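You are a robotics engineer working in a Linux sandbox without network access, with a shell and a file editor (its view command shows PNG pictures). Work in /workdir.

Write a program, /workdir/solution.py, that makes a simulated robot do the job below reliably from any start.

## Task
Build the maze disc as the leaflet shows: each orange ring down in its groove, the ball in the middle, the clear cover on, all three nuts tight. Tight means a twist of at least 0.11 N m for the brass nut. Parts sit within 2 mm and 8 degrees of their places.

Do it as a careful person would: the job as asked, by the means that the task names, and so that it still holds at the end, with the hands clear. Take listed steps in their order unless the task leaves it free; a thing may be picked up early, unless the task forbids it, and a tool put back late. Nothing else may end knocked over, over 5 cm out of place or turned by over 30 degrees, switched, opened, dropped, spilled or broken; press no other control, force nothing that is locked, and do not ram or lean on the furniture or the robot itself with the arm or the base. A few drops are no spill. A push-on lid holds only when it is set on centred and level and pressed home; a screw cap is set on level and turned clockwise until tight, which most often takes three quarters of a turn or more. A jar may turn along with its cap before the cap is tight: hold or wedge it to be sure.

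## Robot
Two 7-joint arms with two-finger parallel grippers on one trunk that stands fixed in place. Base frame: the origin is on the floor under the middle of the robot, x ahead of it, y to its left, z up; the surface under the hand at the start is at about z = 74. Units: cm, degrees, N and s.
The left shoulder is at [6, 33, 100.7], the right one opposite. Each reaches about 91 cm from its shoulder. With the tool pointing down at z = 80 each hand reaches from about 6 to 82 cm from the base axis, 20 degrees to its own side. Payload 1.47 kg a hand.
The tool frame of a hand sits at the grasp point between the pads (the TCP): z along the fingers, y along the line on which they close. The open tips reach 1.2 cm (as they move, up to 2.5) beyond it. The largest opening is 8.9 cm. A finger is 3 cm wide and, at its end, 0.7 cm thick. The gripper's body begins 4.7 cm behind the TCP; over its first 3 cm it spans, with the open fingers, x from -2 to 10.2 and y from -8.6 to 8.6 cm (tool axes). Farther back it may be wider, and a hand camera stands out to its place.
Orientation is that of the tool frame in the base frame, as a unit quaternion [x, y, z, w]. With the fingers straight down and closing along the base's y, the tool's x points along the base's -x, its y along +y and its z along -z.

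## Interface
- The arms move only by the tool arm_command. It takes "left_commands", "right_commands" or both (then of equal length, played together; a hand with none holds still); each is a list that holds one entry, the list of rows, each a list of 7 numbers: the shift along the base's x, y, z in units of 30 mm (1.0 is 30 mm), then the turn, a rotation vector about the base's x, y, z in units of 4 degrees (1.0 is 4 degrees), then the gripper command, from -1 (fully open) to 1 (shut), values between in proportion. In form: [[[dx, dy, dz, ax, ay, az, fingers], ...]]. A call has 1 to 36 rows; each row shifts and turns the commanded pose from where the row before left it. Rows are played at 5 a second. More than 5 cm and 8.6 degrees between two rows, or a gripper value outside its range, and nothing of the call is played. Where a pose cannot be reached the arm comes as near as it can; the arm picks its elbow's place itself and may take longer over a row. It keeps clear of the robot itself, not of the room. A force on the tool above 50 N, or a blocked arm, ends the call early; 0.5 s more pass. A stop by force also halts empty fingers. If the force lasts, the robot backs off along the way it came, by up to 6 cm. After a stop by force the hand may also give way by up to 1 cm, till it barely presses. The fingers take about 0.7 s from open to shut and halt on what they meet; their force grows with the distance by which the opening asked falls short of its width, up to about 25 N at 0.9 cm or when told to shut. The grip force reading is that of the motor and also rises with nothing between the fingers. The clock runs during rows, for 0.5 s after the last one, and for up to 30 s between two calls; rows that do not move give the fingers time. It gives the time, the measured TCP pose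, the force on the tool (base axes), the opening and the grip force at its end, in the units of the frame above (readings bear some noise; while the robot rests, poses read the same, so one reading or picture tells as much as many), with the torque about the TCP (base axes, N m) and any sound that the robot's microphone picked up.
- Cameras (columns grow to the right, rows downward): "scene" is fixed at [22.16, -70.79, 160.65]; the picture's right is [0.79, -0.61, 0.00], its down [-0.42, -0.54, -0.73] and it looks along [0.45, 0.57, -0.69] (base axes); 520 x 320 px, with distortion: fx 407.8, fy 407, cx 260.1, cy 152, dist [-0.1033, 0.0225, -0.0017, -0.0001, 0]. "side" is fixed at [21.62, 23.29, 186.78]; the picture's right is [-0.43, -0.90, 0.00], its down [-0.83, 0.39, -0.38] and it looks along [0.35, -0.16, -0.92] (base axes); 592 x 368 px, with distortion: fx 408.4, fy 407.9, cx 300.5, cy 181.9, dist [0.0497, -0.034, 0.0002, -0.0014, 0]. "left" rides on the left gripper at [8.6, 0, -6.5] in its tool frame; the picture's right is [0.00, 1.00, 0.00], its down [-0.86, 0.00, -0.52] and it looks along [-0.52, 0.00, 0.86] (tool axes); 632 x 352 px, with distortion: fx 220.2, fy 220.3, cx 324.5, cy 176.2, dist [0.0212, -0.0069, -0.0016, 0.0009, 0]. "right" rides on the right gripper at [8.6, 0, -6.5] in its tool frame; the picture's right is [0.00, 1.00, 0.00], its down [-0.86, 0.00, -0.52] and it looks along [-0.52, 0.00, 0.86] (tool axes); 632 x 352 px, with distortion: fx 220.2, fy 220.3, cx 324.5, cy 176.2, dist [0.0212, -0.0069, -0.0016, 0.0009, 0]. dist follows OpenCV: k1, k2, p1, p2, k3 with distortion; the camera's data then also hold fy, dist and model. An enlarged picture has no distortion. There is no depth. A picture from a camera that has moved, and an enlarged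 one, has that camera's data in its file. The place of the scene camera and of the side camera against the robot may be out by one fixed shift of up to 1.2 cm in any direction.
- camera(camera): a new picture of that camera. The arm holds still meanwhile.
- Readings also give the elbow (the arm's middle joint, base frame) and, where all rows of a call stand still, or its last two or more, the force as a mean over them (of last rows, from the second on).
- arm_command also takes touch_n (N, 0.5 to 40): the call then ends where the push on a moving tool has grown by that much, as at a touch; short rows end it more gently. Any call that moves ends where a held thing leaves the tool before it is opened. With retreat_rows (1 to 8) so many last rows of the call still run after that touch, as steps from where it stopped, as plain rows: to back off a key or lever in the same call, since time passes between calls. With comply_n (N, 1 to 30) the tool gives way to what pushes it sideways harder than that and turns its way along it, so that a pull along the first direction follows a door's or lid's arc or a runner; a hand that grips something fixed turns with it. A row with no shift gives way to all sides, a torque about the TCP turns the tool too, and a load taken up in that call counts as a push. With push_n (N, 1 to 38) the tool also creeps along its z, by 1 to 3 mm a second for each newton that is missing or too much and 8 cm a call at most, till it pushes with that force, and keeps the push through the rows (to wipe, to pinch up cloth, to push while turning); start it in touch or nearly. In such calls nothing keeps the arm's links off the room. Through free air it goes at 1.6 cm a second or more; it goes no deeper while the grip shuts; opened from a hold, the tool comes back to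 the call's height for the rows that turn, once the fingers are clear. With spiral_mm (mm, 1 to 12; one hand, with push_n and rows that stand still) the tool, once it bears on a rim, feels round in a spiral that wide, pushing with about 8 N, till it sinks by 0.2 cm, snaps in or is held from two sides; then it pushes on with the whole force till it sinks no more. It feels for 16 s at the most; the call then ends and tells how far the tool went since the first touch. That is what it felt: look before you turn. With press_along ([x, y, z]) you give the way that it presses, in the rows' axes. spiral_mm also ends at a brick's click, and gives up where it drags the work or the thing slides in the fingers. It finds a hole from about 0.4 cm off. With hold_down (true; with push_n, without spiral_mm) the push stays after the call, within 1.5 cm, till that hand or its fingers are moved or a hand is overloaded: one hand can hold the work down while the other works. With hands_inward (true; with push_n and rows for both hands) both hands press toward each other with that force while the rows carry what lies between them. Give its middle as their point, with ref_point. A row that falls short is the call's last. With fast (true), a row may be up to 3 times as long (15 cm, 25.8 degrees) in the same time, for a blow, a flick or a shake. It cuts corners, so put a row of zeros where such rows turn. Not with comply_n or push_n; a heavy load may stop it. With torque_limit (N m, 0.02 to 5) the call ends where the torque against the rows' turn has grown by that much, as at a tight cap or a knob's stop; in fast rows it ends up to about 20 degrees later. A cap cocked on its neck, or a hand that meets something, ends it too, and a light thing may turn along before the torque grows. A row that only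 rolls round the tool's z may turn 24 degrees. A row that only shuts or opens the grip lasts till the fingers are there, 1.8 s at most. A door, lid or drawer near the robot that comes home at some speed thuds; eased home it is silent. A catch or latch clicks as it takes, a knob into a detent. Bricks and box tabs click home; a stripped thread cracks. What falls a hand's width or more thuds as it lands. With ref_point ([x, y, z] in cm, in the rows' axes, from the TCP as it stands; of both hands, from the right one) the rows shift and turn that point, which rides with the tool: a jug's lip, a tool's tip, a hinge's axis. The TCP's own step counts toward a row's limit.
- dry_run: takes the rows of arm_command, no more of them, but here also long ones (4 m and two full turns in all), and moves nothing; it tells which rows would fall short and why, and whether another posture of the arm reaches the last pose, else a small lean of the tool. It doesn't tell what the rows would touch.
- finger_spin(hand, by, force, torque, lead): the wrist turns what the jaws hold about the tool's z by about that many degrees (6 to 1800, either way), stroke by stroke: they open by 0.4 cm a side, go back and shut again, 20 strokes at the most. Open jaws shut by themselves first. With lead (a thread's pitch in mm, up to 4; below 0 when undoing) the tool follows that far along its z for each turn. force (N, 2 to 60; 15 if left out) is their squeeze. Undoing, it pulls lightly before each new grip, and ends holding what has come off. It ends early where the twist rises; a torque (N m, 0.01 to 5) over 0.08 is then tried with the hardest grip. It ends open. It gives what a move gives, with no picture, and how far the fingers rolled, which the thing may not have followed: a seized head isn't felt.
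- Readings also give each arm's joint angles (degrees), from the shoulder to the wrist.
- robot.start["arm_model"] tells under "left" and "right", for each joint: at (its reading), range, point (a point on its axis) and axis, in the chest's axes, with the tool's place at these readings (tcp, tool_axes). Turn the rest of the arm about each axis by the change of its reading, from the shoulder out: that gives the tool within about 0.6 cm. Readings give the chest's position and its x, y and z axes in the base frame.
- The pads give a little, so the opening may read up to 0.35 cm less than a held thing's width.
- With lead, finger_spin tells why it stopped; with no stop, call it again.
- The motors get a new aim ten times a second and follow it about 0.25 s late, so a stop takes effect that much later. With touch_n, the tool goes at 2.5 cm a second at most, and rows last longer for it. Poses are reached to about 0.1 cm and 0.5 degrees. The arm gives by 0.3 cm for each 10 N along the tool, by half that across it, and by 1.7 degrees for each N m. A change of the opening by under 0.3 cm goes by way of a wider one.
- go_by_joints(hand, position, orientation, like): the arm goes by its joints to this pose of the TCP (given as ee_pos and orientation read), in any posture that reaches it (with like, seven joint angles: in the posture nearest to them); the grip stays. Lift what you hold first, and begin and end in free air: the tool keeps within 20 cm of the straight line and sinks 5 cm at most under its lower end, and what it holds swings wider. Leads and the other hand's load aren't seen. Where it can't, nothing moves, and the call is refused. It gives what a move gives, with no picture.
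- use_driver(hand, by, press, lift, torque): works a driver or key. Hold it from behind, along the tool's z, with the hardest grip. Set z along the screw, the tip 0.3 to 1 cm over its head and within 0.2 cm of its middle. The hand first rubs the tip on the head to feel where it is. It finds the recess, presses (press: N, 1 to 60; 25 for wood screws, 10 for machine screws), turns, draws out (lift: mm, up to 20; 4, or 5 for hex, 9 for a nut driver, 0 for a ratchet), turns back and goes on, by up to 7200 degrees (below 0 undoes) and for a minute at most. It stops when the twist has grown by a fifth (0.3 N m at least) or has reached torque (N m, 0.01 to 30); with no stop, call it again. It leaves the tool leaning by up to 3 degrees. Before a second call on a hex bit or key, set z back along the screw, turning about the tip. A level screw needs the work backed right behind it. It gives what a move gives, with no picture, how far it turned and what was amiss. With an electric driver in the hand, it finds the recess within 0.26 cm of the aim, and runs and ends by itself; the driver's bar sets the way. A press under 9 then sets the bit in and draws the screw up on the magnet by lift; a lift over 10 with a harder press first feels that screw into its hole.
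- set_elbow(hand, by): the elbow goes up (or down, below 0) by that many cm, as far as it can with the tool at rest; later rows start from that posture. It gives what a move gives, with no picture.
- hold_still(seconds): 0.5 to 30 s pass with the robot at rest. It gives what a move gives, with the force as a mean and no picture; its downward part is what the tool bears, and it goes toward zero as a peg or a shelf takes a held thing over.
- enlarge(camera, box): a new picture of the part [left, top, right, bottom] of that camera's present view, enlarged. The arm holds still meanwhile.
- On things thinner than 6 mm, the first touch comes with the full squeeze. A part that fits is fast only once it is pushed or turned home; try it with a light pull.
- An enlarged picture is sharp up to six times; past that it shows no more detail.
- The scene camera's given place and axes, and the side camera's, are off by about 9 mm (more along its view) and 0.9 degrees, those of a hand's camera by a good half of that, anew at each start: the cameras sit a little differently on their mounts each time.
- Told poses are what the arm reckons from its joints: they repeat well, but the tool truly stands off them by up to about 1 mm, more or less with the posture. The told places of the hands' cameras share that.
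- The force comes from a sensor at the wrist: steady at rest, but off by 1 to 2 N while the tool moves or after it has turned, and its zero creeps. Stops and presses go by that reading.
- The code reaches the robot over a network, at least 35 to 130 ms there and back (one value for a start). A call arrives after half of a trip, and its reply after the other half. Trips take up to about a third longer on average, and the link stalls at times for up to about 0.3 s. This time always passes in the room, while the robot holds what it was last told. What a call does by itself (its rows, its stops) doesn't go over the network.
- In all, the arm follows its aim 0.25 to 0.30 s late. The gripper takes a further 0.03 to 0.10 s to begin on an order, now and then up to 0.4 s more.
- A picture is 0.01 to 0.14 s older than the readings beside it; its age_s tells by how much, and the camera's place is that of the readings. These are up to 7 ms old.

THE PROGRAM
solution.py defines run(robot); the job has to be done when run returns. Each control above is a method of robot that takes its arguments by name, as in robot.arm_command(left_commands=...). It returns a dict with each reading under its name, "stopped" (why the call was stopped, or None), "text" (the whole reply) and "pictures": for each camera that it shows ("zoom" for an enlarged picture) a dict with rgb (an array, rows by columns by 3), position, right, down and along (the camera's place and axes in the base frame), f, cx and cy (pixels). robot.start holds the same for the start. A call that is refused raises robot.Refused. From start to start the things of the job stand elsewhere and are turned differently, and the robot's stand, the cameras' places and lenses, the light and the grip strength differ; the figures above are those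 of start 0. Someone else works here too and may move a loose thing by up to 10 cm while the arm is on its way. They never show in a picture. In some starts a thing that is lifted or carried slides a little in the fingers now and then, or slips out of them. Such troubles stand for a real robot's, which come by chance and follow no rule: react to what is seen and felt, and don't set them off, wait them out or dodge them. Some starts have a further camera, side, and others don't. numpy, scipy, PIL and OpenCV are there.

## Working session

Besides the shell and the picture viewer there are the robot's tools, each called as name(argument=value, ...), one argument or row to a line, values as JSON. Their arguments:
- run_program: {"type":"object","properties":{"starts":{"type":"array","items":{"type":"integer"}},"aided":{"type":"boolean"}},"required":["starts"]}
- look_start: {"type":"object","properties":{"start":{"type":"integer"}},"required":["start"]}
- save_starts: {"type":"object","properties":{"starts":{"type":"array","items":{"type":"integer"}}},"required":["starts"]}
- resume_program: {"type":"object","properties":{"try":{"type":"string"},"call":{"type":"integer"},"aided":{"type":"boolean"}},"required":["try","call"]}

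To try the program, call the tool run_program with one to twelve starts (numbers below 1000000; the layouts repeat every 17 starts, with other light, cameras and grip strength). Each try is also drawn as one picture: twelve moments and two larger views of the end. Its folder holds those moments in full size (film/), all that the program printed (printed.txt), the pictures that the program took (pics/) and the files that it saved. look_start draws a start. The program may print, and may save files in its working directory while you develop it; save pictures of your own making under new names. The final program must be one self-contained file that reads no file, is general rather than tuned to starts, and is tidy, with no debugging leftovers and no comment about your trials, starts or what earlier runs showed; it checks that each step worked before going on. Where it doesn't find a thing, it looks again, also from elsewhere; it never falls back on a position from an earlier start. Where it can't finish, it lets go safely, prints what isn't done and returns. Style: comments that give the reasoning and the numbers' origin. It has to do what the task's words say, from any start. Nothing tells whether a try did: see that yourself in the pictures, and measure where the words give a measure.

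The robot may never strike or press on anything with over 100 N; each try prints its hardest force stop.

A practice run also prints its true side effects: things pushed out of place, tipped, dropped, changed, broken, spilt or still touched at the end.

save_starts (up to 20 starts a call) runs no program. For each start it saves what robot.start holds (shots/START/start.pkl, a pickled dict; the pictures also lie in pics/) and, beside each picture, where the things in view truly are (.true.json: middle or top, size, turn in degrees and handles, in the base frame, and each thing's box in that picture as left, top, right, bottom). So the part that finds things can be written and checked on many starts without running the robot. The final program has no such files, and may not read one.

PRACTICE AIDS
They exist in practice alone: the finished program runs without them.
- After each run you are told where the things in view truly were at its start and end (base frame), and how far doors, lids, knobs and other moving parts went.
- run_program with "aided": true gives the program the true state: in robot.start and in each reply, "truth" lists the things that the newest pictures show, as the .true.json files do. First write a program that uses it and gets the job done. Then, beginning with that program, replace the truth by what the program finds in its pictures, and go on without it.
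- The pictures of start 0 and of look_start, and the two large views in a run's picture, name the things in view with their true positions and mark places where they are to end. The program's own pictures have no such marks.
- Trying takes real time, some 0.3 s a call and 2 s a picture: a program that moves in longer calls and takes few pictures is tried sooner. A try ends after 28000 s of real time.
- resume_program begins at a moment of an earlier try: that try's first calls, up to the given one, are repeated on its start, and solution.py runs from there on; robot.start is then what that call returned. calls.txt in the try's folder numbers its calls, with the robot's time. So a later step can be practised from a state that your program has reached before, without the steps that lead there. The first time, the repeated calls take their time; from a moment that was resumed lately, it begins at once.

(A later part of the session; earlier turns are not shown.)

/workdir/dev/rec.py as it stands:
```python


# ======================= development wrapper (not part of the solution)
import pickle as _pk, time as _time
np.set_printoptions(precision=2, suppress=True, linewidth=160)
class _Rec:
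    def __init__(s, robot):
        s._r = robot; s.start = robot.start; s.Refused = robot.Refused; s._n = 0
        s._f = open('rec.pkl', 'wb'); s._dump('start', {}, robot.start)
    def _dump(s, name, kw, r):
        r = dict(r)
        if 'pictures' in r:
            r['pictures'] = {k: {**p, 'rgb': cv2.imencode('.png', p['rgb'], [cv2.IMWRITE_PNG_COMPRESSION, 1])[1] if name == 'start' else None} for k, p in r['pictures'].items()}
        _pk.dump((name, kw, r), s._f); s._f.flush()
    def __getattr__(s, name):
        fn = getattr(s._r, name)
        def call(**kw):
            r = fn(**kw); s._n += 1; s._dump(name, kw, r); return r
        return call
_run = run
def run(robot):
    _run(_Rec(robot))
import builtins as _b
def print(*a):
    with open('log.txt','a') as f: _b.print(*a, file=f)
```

```bash
cd /workdir && wc -l src/*.py && cat mk.sh && cat src/10_head.py src/20_view.py
```

```text
  159 src/10_head.py
  315 src/20_view.py
  256 src/30_shapes.py
  180 src/35_parts.py
  165 src/40_arm.py
   61 src/50_dish.py
  115 src/60_bench.py
  258 src/70_hands.py
  255 src/80_job.py
 1764 total
#!/bin/bash
# mk.sh        -> solution.py with debugging lines and recorder;  mk.sh final -> without
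cat src/[1-8]*.py > dev/core.py
if [ "$1" = final ]; then grep -v '#D$' dev/core.py > solution.py
else cat dev/core.py $1 dev/rec.py > solution.py; fi
python3 -m pyflakes solution.py 2>/dev/null; python3 -m py_compile solution.py
"""Build the green maze disc: four rings, the ball, the cover and three nuts.

Units are cm, degrees and N, in the robot's base frame unless a name says otherwise.

The arm whose shoulder is nearer the dish builds. Either arm first moves a part that the
builder cannot take from straight above to a free place where it can. The rings have only
0.3 mm of play, so the hand cameras are calibrated on the dish, and each part is measured
in the fingers, in one picture with the dish, just before it goes in.
"""
import contextlib
import copy
import functools
import itertools
from dataclasses import dataclass

import cv2
import numpy as np
from scipy import ndimage
from scipy.optimize import least_squares
from scipy.spatial.transform import Rotation

# ---------------------------------------------------------------------------- the kit
# Sizes were measured in enlarged pictures of the parts. The dish's frame has its origin in
# the middle of its floor and its x toward the stud that the innermost bridge faces.
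FLOOR_HEIGHT = 1.5        # of the dish's floor over the table
RIM_HEIGHT = 1.5          # of the rim over that floor
RIM_RADII = (9.0, 10.0)
FIXTURE_RADIUS = 11.4     # the grey plate that the dish is clamped to
GROOVE_DEPTH = 0.3
GROOVE_WIDTH = 0.465
STUD_RADIUS = 9.5         # of the circle that the three studs stand on
STUD_ANGLES = (0.0, 120.0, 240.0)
STUD_TOP = 2.8            # over the floor
STUD_TIP = 0.15           # the radius of its flat end, inside the chamfer
STUD_PITCH_MM = 0.8       # the studs are 5 mm thick: M5
RING_HEIGHT = 1.8
RING_WALL = 0.4
FIN_LENGTH, FIN_WIDTH = 1.3, 0.3
BALL_RADIUS = 0.6
POCKET_DEPTH = 0.2        # of the flat place for the ball, under the floor
COVER_RADII, COVER_THICKNESS = (9.85, 10.14), 0.4       # the radii of its opaque edge
HOLE_RADIUS = 0.325
KNOB_RADIUS, KNOB_TOP = 1.1, 1.9
NUT_RADIUS, NUT_HEIGHT = 1.0, 1.5
NUT_FACE, NUT_BORE = 0.92, 0.29                         # radii on its flat top

LEAFLET_RUN = 0.72        # a leaflet leans back by 19 cm over its height of 26.5

# -------------------------------------------------------------------------- the robot
TABLE_GUESS = 74.0        # from the robot's description; felt before it is relied on
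DOWN = np.diag([-1.0, 1.0, -1.0])              # the tool pointing down at yaw 0
CAMERA_AT = np.array([8.6, 0.0, -6.5])         # the hand camera, in the tool frame
CAMERA_AXES = np.array([[0.0, -0.8562, -0.5166], [1.0, 0.0, 0.0], [0.0, -0.5166, 0.8562]])
CAMERA_SLANT = 31.1       # degrees between its view and the fingers
ARM_STRETCH = 64.9        # shoulder to wrist with a straight elbow, from arm_model
WRIST_BACK, WRIST_ASIDE = 24.7, 7.6            # the wrist's middle from the TCP, likewise
FULL_OPENING = 8.9
UP = np.array([0.0, 0.0, 1.0])


class Trouble(Exception):
    """An attempt at a step has failed; another may work."""


class Hopeless(Exception):
    """A step cannot be done."""


# ----------------------------------------------------------------------------- geometry
def turn(vector):
    """The rotation matrix of a rotation vector in degrees."""
    return Rotation.from_rotvec(vector, degrees=True).as_matrix()


def turn_vector(matrix):
    return Rotation.from_matrix(matrix).as_rotvec(degrees=True)


def wrap(angle, period=360.0):
    return (angle + period / 2) % period - period / 2


def radial(angle):
    """Level unit vectors at these bearings."""
    a = np.radians(angle)
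    return np.stack([np.cos(a), np.sin(a), np.zeros_like(a)], axis=-1)


def bearing(vector):
    return np.degrees(np.arctan2(vector[..., 1], vector[..., 0]))


def apart(a, b):
    """The level distance between points."""
    return np.linalg.norm(np.asarray(a)[..., :2] - np.asarray(b)[..., :2], axis=-1)


def swing(a, b):
    """The rotation vector of the shortest turn from direction a to direction b."""
    axis = np.cross(a, b)
    sine = np.linalg.norm(axis)
    return axis / max(sine, 1e-9) * np.degrees(np.arctan2(sine, np.dot(a, b)))


def upright(axes):
    """A tool's axes, swung so that it points straight down."""
    return turn(swing(axes[:, 2], -UP)) @ axes


@dataclass
class Pose:
    p: np.ndarray
    R: np.ndarray

    @staticmethod
    def level(p, yaw=0.0):
        return Pose(np.array(p, float), turn(yaw * UP))

    @staticmethod
    def tool(p, yaw, lean=0.0):
        """A tool that points down, then leans about its closing line (away from its camera)."""
        return Pose(np.array(p, float), turn(yaw * UP) @ turn([0.0, -lean, 0.0]) @ DOWN)

    def __matmul__(self, other):
        return Pose(self.p + self.R @ other.p, self.R @ other.R)

    def __call__(self, points):
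        return np.asarray(points, float) @ self.R.T + self.p

    def inverse(self):
        return Pose(-self.R.T @ self.p, self.R.T)

    def shifted(self, by):
        return Pose(self.p + by, self.R)

    def nudged(self, six):
        """Shifted by six[:3] and turned about its own origin by six[3:], in base axes."""
        return Pose(self.p + six[:3], turn(six[3:]) @ self.R)

    def error_to(self, other):
        """The six numbers that nudge this pose into the other."""
        return np.r_[other.p - self.p, turn_vector(other.R @ self.R.T)]

    def backed(self, distance):
        """A tool, drawn back along its fingers."""
        return self.shifted(-distance * self.R[:, 2])

    def at_height(self, z):
        return self.shifted((z - self.p[2]) * UP)

    @property
    def yaw(self):
        return bearing(turn(swing(self.R[:, 2], UP)) @ self.R[:, 0])

    @property
    def tilt(self):
        return np.linalg.norm(swing(self.R[:, 2], UP))


def fingertip(opening):
    """How far the tips reach beyond the TCP: they swing on 5.5 cm links, 1.24 when fully open."""
    return np.sqrt(5.5 ** 2 - (opening / 2 - 0.9) ** 2) - 2.96


def finger_blocks(opening):
    """The fingers as boxes in the tool frame: thin ends, thicker backs, and their links."""
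    tip, blocks = fingertip(opening), []
    for half_width, thickness, front, back in ((1.6, 0.75, 0.0, 1.6), (1.6, 1.3, 1.3, 6.0),
                                               (1.8, 3.6, 3.8, 8.0)):
        for side in (-1, 1):
            blocks.append([[x, side * (opening / 2 + y), tip - z] for x in (-half_width, half_width)
                           for y in (-0.05, thickness) for z in (front, back)])
    return np.array(blocks)


# ----------------------------------------------------------------------------- pictures
def remembered(method):
    """Keep what a method of a view computes from its pixels."""
    def wrapper(view, *arguments):
        key = (method.__name__, *arguments)
        if key not in view.derived:
            view.derived[key] = method(view, *arguments)
        return view.derived[key]
    return wrapper


WOOD = np.array([185.0, 165.0, 132.0])      # red, green and blue of the table, cast aside


class View:
    """A picture with its camera's geometry.

    mount is how the camera truly sits against its told place: a shift and a rotation
    vector in its own axes. opening is that of the fingers in front of a hand camera.
    """

    def __init__(self, picture, mount=np.zeros(6), opening=None):
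        self.rgb = picture["rgb"].astype(np.float32)
        self.height, self.width = self.rgb.shape[:2]
        u, _, vt = np.linalg.svd(np.array([picture[k] for k in ("right", "down", "along")]).T)
        self.told = Pose(np.array(picture["position"], float), u @ vt)
        self.focal = np.array([picture["f"], picture.get("fy", picture["f"])])
        # The given centre counts from the picture's corner, array indices from a pixel's middle.
        self.centre = np.array([picture["cx"], picture["cy"]]) - 0.5
        self.dist = np.array(picture.get("dist", np.zeros(5)), float)
        self.opening, self.derived = opening, {}
        self.set_mount(mount)

    def set_mount(self, mount):
        self.pose = self.told @ Pose(mount[:3], turn(mount[3:]))
        self.hidden = None

    @property
    def tool(self):
        """The hand's pose, which the camera's data give more finely than the readings do."""
        return self.told @ Pose(CAMERA_AT, CAMERA_AXES).inverse()

    def hidden_mask(self):
        if self.hidden is None:
            self.hidden = np.zeros((self.height, self.width), np.uint8)
            for block in finger_blocks(self.opening) if self.opening is not None else ():
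                corners = np.round(self.project(self.tool(block))).astype(np.int32)
                cv2.fillConvexPoly(self.hidden, cv2.convexHull(corners), 1)
            self.hidden = cv2.dilate(self.hidden, np.ones((7, 7)))
        return self.hidden

    def hides(self, points):
        return self.sample(self.hidden_mask(), points, 0.0) > 0

    def without(self, rings):
        """This view, with these (ring, pose) pairs and 1.5 mm around them hidden like the fingers."""
        view = copy.copy(self)
        view.hidden = self.hidden_mask()
        for ring, pose in rings:
            width = int(0.3 * self.scale(pose.p) + 3) | 1
            view.hidden = view.hidden | cv2.dilate(ring.faces(self, pose), np.ones((width, width)))
        return view

    def project(self, points):
        """The pixels of points; those behind or far beside the lens land outside the picture."""
        q = (np.asarray(points, float) - self.pose.p) @ self.pose.R
        depth = np.maximum(q[..., 2], 1e-3)
        x, y = np.clip(q[..., 0] / depth, -2, 2), np.clip(q[..., 1] / depth, -2, 2)
        k1, k2, p1, p2, k3 = self.dist
        r = x * x + y * y
        gain = 1 + r * (k1 + r * (k2 + r * k3))
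        bent = np.stack([x * gain + 2 * p1 * x * y + p2 * (r + 2 * x * x),
                         y * gain + p1 * (r + 2 * y * y) + 2 * p2 * x * y], axis=-1)
        return bent * self.focal + self.centre

    def rays(self, pixels):
        """Unit directions through these pixels."""
        lens = np.array([[self.focal[0], 0, self.centre[0]], [0, self.focal[1], self.centre[1]],
                         [0, 0, 1]])
        flat = cv2.undistortPoints(np.array(pixels, float).reshape(-1, 1, 2), lens, self.dist)
        rays = np.c_[flat.reshape(-1, 2), np.ones(len(flat))] @ self.pose.R.T
        return rays / np.linalg.norm(rays, axis=1, keepdims=True)

    def on_plane(self, pixels, z):
        rays = self.rays(pixels)
        return self.pose.p + rays * ((z - self.pose.p[2]) / rays[:, 2:])

    def scale(self, point):
        """Pixels per cm at that point."""
        return self.focal[0] / max((point - self.pose.p) @ self.pose.R[:, 2], 1.0)

    def facing(self, point):
        """A frame at that point whose z runs to the lens."""
        return Pose(point, turn(swing(UP, (self.pose.p - point) / np.linalg.norm(self.pose.p - point))))

    def shows(self, points, border=0):
        uv = self.project(points)
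        return ((uv >= border) & (uv <= [self.width - 1 - border, self.height - 1 - border])).all(-1)

    def sample(self, image, points, outside=np.nan):
        """What image (of this view's size) holds where these points appear."""
        return pick(image, self.project(points), outside)

    @remembered
    def tint(self, first, second):
        """How much one colour channel outweighs another, against the same on the table.

        Ratios are alike in light and shade, and the table takes out the camera's colour cast.
        Where a picture has too little of it, wood's usual colour stands in.
        """
        def ratio(colours):
            a, b = colours[..., first], colours[..., second]
            return (a - b) / (a + b + 20)

        red, green, blue = np.moveaxis(cv2.blur(self.rgb, (3, 3)), -1, 0)
        wood = (green > 70) & (green < 1.08 * red) & (green > 0.7 * red) & (blue > 0.42 * red) & (blue < 0.95 * green)
        return ratio(self.rgb) - np.median(ratio(self.rgb[wood] if wood.mean() > 0.15 else WOOD))

    @remembered
    def orange(self):
        """0 to 1. An overexposed top face is tinted only 0.08 more than the table, a side 0.3."""
        return np.clip((self.tint(0, 1) - 0.03) / 0.07, 0, 1)

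    @remembered
    def greenness(self):
        return self.rgb[..., 1] - (self.rgb[..., 0] + self.rgb[..., 2]) / 2

    @remembered
    def dish_light(self):
        """High on the dish's lit faces, also where they glare; low in the grooves and beside it."""
        return self.rgb[..., 1] - 0.3 * (self.rgb[..., 0] + self.rgb[..., 2])

    @remembered
    def brightness(self):
        return self.rgb.mean(axis=2)

    @remembered
    def roughness(self):
        """The relative change of colour from pixel to pixel, less that of the grain."""
        slope = np.sqrt(sum((ndimage.gaussian_filter(np.log(self.rgb + 20), (0.8, 0.8, 0), order=order) ** 2).sum(axis=2)
                            for order in ((1, 0, 0), (0, 1, 0))))
        return np.maximum(slope - 3 * np.percentile(slope, 25), 0)

    @remembered
    def bare(self):
        """1 where the table shows, lit or shaded: wood's own tints stay within 0.04."""
        like_wood = (abs(cv2.blur(self.tint(0, 1), (3, 3))) < 0.04) & (abs(cv2.blur(self.tint(1, 2), (3, 3))) < 0.06)
        return (like_wood & (self.roughness() < 0.03)).astype(np.float32)


def pick(image, pixels, outside=np.nan):
    """Interpolated values of an image at pixels (an array with at least two leading axes, or one)."""
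    grid = np.asarray(pixels, np.float32)
    flat = grid.reshape(-1, grid.shape[-2], 2)
    values = cv2.remap(np.asarray(image, np.float32), flat, None, cv2.INTER_LINEAR,
                       borderMode=cv2.BORDER_CONSTANT, borderValue=(outside,) * 4)
    return values.reshape(grid.shape[:-1] + image.shape[2:])


def level_grid(centre, half, step, z):
    """Points of a level grid around centre; the array's axes run along x and y."""
    half_x, half_y = np.broadcast_to(half, 2)
    xs = centre[0] + step * np.arange(-round(half_x / step), round(half_x / step) + 1)
    ys = centre[1] + step * np.arange(-round(half_y / step), round(half_y / step) + 1)
    return np.stack(np.broadcast_arrays(xs[:, None], ys[None, :], z), axis=-1)


def band(inner, outer, step, half=None):
    """A square kernel that averages over an annulus (a disc, with inner = 0)."""
    grid = level_grid((0, 0), half or outer + step, step, 0.0)
    radius = np.linalg.norm(grid, axis=-1)
    kernel = np.clip((outer - radius) / step + 0.5, 0, 1)
    if inner > 0:
        kernel *= np.clip((radius - inner) / step + 0.5, 0, 1)
    return kernel / kernel.sum()


def blur(image, kernel):
    return cv2.filter2D(np.asarray(image, np.float32), -1, kernel.astype(np.float32), borderType=cv2.BORDER_REPLICATE)


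def peaks(score, least, spacing, most=6):
    """Indices of the highest local maxima, the best first."""
    top = (score >= least) & (score == ndimage.maximum_filter(score, int(spacing) | 1))
    found = []
    for index in sorted(map(tuple, np.argwhere(top)), key=lambda i: -score[i]):
        if all(np.hypot(index[0] - i, index[1] - j) > spacing / 2 for i, j in found):
            found.append(index)
            if len(found) == most:
                break
    return found


@dataclass
class Edges:
    """Model points, each paired with the line in a picture on which its edge was found."""
    view: View
    points: np.ndarray
    pixels: np.ndarray
    normals: np.ndarray
    scale: float
    sought: int

    def misfit(self, pose):
        """How far each point lies from its edge, in cm at the part."""
        off = self.view.project(pose(self.points)) - self.pixels
        return (off * self.normals).sum(axis=1) / self.scale


def across(view, pose, points, tangents):
    """The pixels of model points, and unit normals of their edges in the picture."""
    uv = view.project(pose(points))
    along = view.project(pose(points + 0.01 * tangents)) - uv
    along /= np.maximum(np.linalg.norm(along, axis=1, keepdims=True), 1e-9)
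    return uv, along[:, ::-1] * [1, -1]


def find_edges(view, image, pose, points, uv, normals, reach, least):
    """Look up to reach cm along each normal for the steepest rise of image, of least per pixel.

    In a colour image any change counts as a rise.
    """
    scale = view.scale(pose.p)
    inside = view.shows(pose(points), border=3) & ~view.hides(pose(points))
    points, uv, normals = points[inside], uv[inside], normals[inside]
    if not len(points):
        return Edges(view, points, uv, normals, scale, 0)
    span = np.ceil(max(reach * scale, 1.5)) + 2
    steps = np.arange(-span, span + 0.1, 0.5)
    profile = pick(image, uv[:, None] + normals[:, None] * steps[:, None])
    slope = np.nan_to_num(2 * ndimage.gaussian_filter1d(profile, 1.6, axis=1, order=1, mode="nearest"))
    if slope.ndim == 3:
        slope = np.linalg.norm(slope, axis=2)
    best = slope[:, 3:-3].argmax(axis=1) + 3
    before, at, after = (slope[np.arange(len(best)), best + k] for k in (-1, 0, 1))
    good = (at > least) & (at >= before) & (at >= after)
    offset = steps[best] + 0.25 * (before - after) / np.minimum(before - 2 * at + after, -1e-6)
    found = uv + normals * offset[:, None]
    return Edges(view, points[good], found[good], normals[good], scale, len(points))


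def circle_score(view, grid, step, radius):
    """For each point of a flat grid, the share of a circle around it that lies on an edge.

    Only an edge's direction counts, and hardly its contrast, so that the faint outline of a
    mirroring ball weighs as much as the bright spots on it. Grain and clutter cancel out.
    """
    middle = grid[len(grid) // 2, grid.shape[1] // 2]
    pixels_a_step = step * view.scale(middle)
    patch = view.sample(cv2.GaussianBlur(view.rgb, (0, 0), max(pixels_a_step / 2, 0.3)), grid)
    width = max(0.8 / pixels_a_step, 0.8)
    dx, dy = (np.nan_to_num(ndimage.gaussian_filter(patch, (width, width, 0), order=order))
              for order in ((1, 0, 0), (0, 1, 0)))
    power = (dx ** 2 + dy ** 2).sum(axis=2)
    weight = ~view.hides(grid) / (power + 4 * np.percentile(power, 30) + 0.3)
    circle = band(radius - step, radius + step, step)
    twice = 2 * np.radians(bearing(level_grid((0, 0), len(circle) // 2, 1, 0.0)))
    return (blur(weight * (dx ** 2 - dy ** 2).sum(axis=2), circle * np.cos(twice))
            + blur(weight * (2 * dx * dy).sum(axis=2), circle * np.sin(twice)))


def best_of(score, grid, allowed=True):
    """The grid's point with the highest score, and that score."""
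    index = np.unravel_index(np.where(allowed, score, -np.inf).argmax(), score.shape)
    return grid[index], score[index]


def fit_pose(edges_of, views, start, sigma, reaches):
    """Fit a shape's edges in these views, searching less far each round.

    sigma says how far the pose may stray from start: shifts along and turns about x, y, z.
    Returns the pose and the share of the edge points that lie on an edge in the pictures.
    """
    six, share = np.zeros(6), 0.0
    for reach in reaches:
        sets = [edges_of(view, start.nudged(six), reach) for view in views]
        if sum(len(edges.points) for edges in sets) < 8:
            share = 0.0
            continue
        noise = max(reach / 6, 0.015)

        def residuals(x):
            pose = start.nudged(x)
            misfit = np.concatenate([edges.misfit(pose) for edges in sets]) / noise
            # Cauchy's loss on the edges alone, so that wrong matches cannot pull.
            return np.r_[np.sign(misfit) * np.sqrt(np.log1p(misfit ** 2)), x / sigma]

        six = least_squares(residuals, six, x_scale=np.minimum(sigma, 1.0), max_nfev=12).x
        pose = start.nudged(six)
        hits = sum((abs(e.misfit(pose)) < max(0.05, 0.8 / e.scale)).sum() for e in sets)
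        share = hits / sum(edges.sought for edges in sets)
    return start.nudged(six), share


ON_TABLE = np.array([3.0, 3.0, 0.01, 0.02, 0.02, 30.0])     # sigma of a part that lies flat
FREE = np.array([1.0, 1.0, 0.5, 4.0, 4.0, 15.0])            # sigma of a part in any attitude
NO_YAW = np.array([1.0, 1.0, 1.0, 1.0, 1.0, 0.001])         # a factor on these, for round parts
```

```bash
cd /workdir && cat src/30_shapes.py
```

```text
# ------------------------------------------------------------------------------- shapes
def segment(a, b, count):
    """Points along a straight edge, clear of its ends, with their tangents."""
    a, b = np.array(a, float), np.array(b, float)
    points = a + np.linspace(0.2, 0.8, count)[:, None] * (b - a)
    return points, np.tile((b - a) / np.linalg.norm(b - a), (count, 1))


def around(centre, radius, height=0.0):
    """Points that enclose an upright cylinder standing on centre."""
    circle = centre + radius * radial(np.arange(0.0, 360.0, 20.0))
    return np.vstack([circle, circle + height * UP])


def arc(radius, z, first=0.0, last=360.0, spacing=0.25):
    """Points along a level arc, with their outward directions."""
    count = max(int(np.radians(last - first) * radius / spacing), 24)
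    out = radial(first + (np.arange(count) + 0.5) * (last - first) / count)
    return radius * out + z * UP, out


@dataclass
class Grip:
    """A way to hold a part."""
    hand: Pose            # the tool in the part's frame
    lean: float
    opening: float        # of the fingers on the way down
    width: float          # of what they close on
    cost: float = 0.0

    @property
    def narrow(self):
        """The opening between the rings. The gripper makes a change under 0.3 cm by way of a wider one."""
        return self.width + 0.4

    def fits(self, opening):
        """Whether shut fingers at this opening hold the part. The pads give by up to 0.35 cm."""
        return max(self.width - 0.4, 0.2) < opening < self.width + 0.3


def grip_at(point, depth, yaw, lean, opening, width, cost=0.0, ground=0.0):
    """A grip whose pads hold point (in the part's frame) depth cm behind their tips.

    A leaning finger's lower corner leads by up to 1.5 cm, half its width, times the lean's
    sine; the point is then taken nearer to that corner, which stays 0.15 cm over ground.
    """
    sine, cosine = abs(np.sin(np.radians(lean))), np.cos(np.radians(lean))
    aside = min(0.8, 3 * sine)
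    depth = min(depth, (point[2] - ground - 0.15 - (1.5 - aside) * sine) / cosine)
    hand = Pose.tool(point, yaw, lean)
    held = np.array([np.sign(lean) * aside, 0.0, fingertip(width) - depth])
    return Grip(hand.shifted(-hand.R @ held), lean, opening, width, cost + abs(lean) / 10)


class Part:
    """A loose part. Its frame has the origin in the middle of its foot.

    Each kind tells its name, its extent (a radius), its height, its seats in the dish's frame,
    its solids (upright tubes: x, y, inner and outer radius, top) and its grips.
    """
    pose = None           # where it was last seen
    home = None           # where it last lay outside the dish
    missing = True        # it has not been seen yet, or not since it was found gone
    fitted = False
    failed_grips = ()     # hand poses from which it could not be taken
    leeway = (0.6, 8.0)   # cm and degrees by which it may sit off in the fingers and still go in

    def outline(self, pose, margin):
        return around(pose.p, self.extent + margin, self.height)

    def gauge(self, arm, held, rings):
        """Its pose in the tool frame, within about 1 cm of held, or None. These rings may lie behind it."""
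        view = arm.look_at(self.outline(arm.pose @ held, 1.0)).without(rings)
        pose = self.measure_aloft(view, view.tool @ held)
        return pose and view.tool.inverse() @ pose

    def shows_at(self, view, pose):
        """Whether it is within a millimetre of this pose all round."""
        seen, share = fit_pose(self.edges, [view], pose, FREE / 20, (0.12, 0.12))
        rim = around(np.zeros(3), self.extent)
        print("    shows at", share, apart(seen(rim), pose(rim)).max() * 10)  #D
        return share > 0.65 and apart(seen(rim), pose(rim)).max() < 0.1


TOP, SIDE = 1, 2          # a ring's faces


class Ring(Part):
    """One maze ring; its x runs through its gap."""

    def __init__(self, name, radius, gap, fin, bridge, bridge_width):
        self.name, self.radius, self.gap, self.fin = name, radius, gap, fin
        self.bridge, self.bridge_width = bridge, bridge_width
        self.inner, self.outer = radius - RING_WALL / 2, radius + RING_WALL / 2
        self.extent, self.height = self.outer + FIN_LENGTH, RING_HEIGHT
        self.seats = [Pose.level(-GROOVE_DEPTH * UP, bridge)]
        self.solids = [(0, 0, self.inner, self.outer, RING_HEIGHT)] + [
            (*r * radial(fin)[:2], 0, 0.2, RING_HEIGHT) for r in self.outer + np.array([0.3, 0.7, 1.1])]

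        lines = []
        for r in (self.inner, self.outer):
            for z in (0.0, RING_HEIGHT):
                points, out = arc(r, z, gap / 2 + 1, 359 - gap / 2)
                lines.append((points, np.cross(UP, out)))
        for end in radial(np.array([gap / 2, -gap / 2])):
            for r in (self.inner, self.outer):
                lines.append(segment(r * end, r * end + RING_HEIGHT * UP, 8))
            for z in (0.0, RING_HEIGHT):
                lines.append(segment(self.inner * end + z * UP, self.outer * end + z * UP, 4))
        # The fin stands on the dish's floor, so it ends a groove's depth above the ring's foot.
        out, side = radial(fin), radial(fin + 90) * FIN_WIDTH / 2
        outline = np.array([self.radius * out + side, self.extent * out + side,
                            self.extent * out - side, self.radius * out - side])
        low, high = outline + GROOVE_DEPTH * UP, outline + RING_HEIGHT * UP
        for a, b in ((low[0], low[1]), (low[3], low[2]), (high[0], high[1]), (high[3], high[2]),
                     (low[1], high[1]), (low[2], high[2])):
            lines.append(segment(a, b, 6))
        self.points, self.tangents = (np.vstack(part) for part in zip(*lines))

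        ribs = radial(np.linspace(gap / 2, 360 - gap / 2, 49))
        feet = np.stack([r * ends for r in (self.inner, self.outer) for ends in (ribs[:-1], ribs[1:])], axis=1)
        self.blocks = np.vstack([np.hstack([feet, feet + RING_HEIGHT * UP]), [np.vstack([low, high])]])

    def faces(self, view, pose):
        """A picture of it alone: SIDE or TOP where that face shows, else 0."""
        faces = np.zeros((view.height, view.width), np.uint8)
        corners = np.round(view.project(pose(self.blocks)) * 8).astype(np.int32)
        for face, blocks in ((SIDE, corners), (TOP, corners[:, 4:])):
            for block in blocks:
                cv2.fillConvexPoly(faces, cv2.convexHull(block), face, shift=3)
        return faces

    def edges(self, view, pose, reach, lowest=-1.0):
        """The top may glare and look like the table, or be shaded and look like the sides. So a wide
        search looks only for where a side's orange begins, and a narrow one for any change of colour."""
        uv, normals = across(view, pose, self.points, self.tangents)
        faces = self.faces(view, pose)
        ahead, behind = (np.round(pick(faces, uv + step * normals, 0.0)) for step in (2, -2))
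        normals = normals * np.sign(ahead - behind)[:, None]
        keep, image = abs(ahead - behind) == SIDE, 60 * cv2.blur(view.orange(), (3, 3))
        if reach < 0.17:
            keep, image = np.where(self.points[:, 2] == RING_HEIGHT, ahead != behind, keep), view.rgb
        keep &= self.points[:, 2] > lowest
        return find_edges(view, image, pose, self.points[keep], uv[keep], normals[keep], reach, least=4.0)

    def upper_edges(self, view, pose, reach):
        """For a ring that may stand in its groove, which hides its foot."""
        return self.edges(view, pose, reach, lowest=2 * GROOVE_DEPTH)

    def grips(self, lean):
        """By the wall, one finger inside, or across the ring if that fits between the fingers."""
        grips = []
        for angle in np.arange(0.0, 360.0, 10.0):
            if self.outer < FULL_OPENING / 2 - 0.5:
                # Both pads need wall under them, and neither may sweep the fin.
                off_gap = abs(wrap(angle, 180)) - self.gap / 2
                off_fin = abs(wrap(angle - self.fin, 180)) - np.degrees(np.arctan2(1.7, self.outer))
                # The fingers thicken behind their tips: 0.8 cm deep they just fit inside the next ring.
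                if min(off_gap, off_fin) > 14:
                    grips.append(grip_at(1.4 * UP, 0.4, angle + 90, lean, min(2 * self.outer + 1.2, FULL_OPENING),
                                         2 * self.outer, 10 / min(off_gap, off_fin)))
            if self.inner > 3:
                spare = min(abs(wrap(angle)) - self.gap / 2, abs(wrap(angle - self.fin))) - np.degrees(2.2 / self.radius)
                # The flat inner pad bridges the curve: its corners, 1.5 cm out, touch first.
                width = self.outer - np.sqrt(self.inner ** 2 - 1.4 ** 2)
                if spare > 0:
                    grips += [grip_at((self.outer - width / 2) * radial(angle) + 1.3 * UP, 0.55, angle + side,
                                      lean, width + 1.2, width, 3 / (spare + 3) + 3 * (self.inner < 4))
                              for side in (90, -90)]
        return grips

    def spot(self, view, grid, step):
        """Rough places of this ring standing on the grid's plane: a circle with orange above it."""
        orange = np.array([view.sample(view.orange(), grid + z * UP, 0.0) for z in np.linspace(0, RING_HEIGHT, 5)])
        score = (blur(orange.mean(axis=0), band(self.inner + 0.05, self.outer - 0.05, step))
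                 - blur(orange.min(axis=0), band(self.outer + 0.4, self.outer + 0.9, step))
                 - blur(orange.min(axis=0), band(max(self.inner - 0.9, 0), self.inner - 0.4, step)))
        return [Pose.level(grid[index]) for index in peaks(score, 0.35, 3 / step, 2)]

    def measure(self, view, near):
        """Its pose within about 2 cm of near, flat or else tilted, or None."""
        starts = self.spot(view, level_grid(near.p, self.outer + 3, 0.1, near.p[2]), 0.1)[:1]
        for start, sigma in [(start, ON_TABLE) for start in starts] + [(start, FREE) for start in starts + [near]]:
            centred = fit_pose(self.edges, [view], start, sigma * NO_YAW, (0.5, 0.25, 0.12))[0]
            pose, share = fit_pose(self.edges, [view], self.turned(view, centred), sigma, (0.25, 0.12, 0.08))
            print("      ring share", share)  #D
            if share > 0.7:
                return pose
        return None

    def measure_aloft(self, view, near):
        pose, share = fit_pose(self.edges, [view], near, FREE, (1.0, 0.5, 0.25, 0.12, 0.08))
        print("      ring aloft share", share)  #D
        return pose if share > 0.7 else None

    def turned(self, view, pose):
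        """pose, turned about its axis so that gap and fin lie where the picture has them.

        A side that isn't orange speaks against a turn; a top, which may glare, hardly does.
        """
        votes = {face: (view.orange() - doubt) * (view.hidden_mask() == 0) for face, doubt in ((SIDE, 0.5), (TOP, 0.2))}

        def score(pose):
            faces = self.faces(view, pose)
            return sum(votes[face][faces == face].sum() for face in votes)

        yaws = np.arange(0.0, 360.0, np.degrees(0.25 / self.extent))
        return max((pose @ Pose.level((0, 0, 0), yaw) for yaw in yaws), key=score)


# In the leaflet's order. The angles: the gap's width, the fin's place from the gap, and the
# place and width of the bridge in the ring's groove.
RINGS = (Ring("largest ring", 7.3, 12.3, -100.0, 70.0, 11.6),
         Ring("large ring", 5.4, 17.0, -175.0, -70.0, 15.8),
         Ring("small ring", 3.5, 27.0, 70.0, 160.0, 25.0),
         Ring("smallest ring", 1.6, 67.3, -140.0, 0.0, 62.0))


class Dish:
    """The dish's edges, each with the direction in which the green lies beside it, and its solids."""
    solids = [(0, 0, 0, FIXTURE_RADIUS, 0.0), (0, 0, *RIM_RADII, RIM_HEIGHT)] + [
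        (*STUD_RADIUS * radial(angle)[:2], 0, 0.25, STUD_TOP) for angle in STUD_ANGLES]

    def __init__(self):
        lines = []
        for ring in RINGS:
            half = ring.bridge_width / 2
            for sign in (-1, 1):
                # Inside the smallest ring the floor is sunk for the ball.
                if sign > 0 or ring is not RINGS[-1]:
                    points, out = arc(ring.radius + sign * GROOVE_WIDTH / 2, 0.0,
                                      ring.bridge + half + 3, ring.bridge - half + 357)
                    lines.append((points, sign * out))
                end = ring.bridge + sign * half
                points, _ = segment(ring.inner * radial(end), ring.outer * radial(end), 8)
                lines.append((points, np.tile(radial(end - sign * 90), (8, 1))))
        for radius, sign in zip(RIM_RADII, (1, -1)):
            points, out = arc(radius, RIM_HEIGHT, spacing=0.35)
            lines.append((points, sign * out))
        self.points, self.greenward = (np.vstack(part) for part in zip(*lines))

    def edges(self, view, pose, reach):
        uv, normals = across(view, pose, self.points, np.cross(UP, self.greenward))
        green = view.project(pose(self.points + 0.01 * self.greenward)) - uv
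        normals = normals * np.sign((green * normals).sum(axis=1))[:, None]
        # The rim's edges are sharp only on the side away from the camera.
        eye = pose.inverse()(view.pose.p)
        far = ((eye - self.points) * self.points)[:, :2].sum(axis=1) < 0
        keep = (self.points[:, 2] == 0) | far
        return find_edges(view, view.dish_light(), pose, self.points[keep], uv[keep], normals[keep],
                          reach, least=4.0)


DISH = Dish()
```

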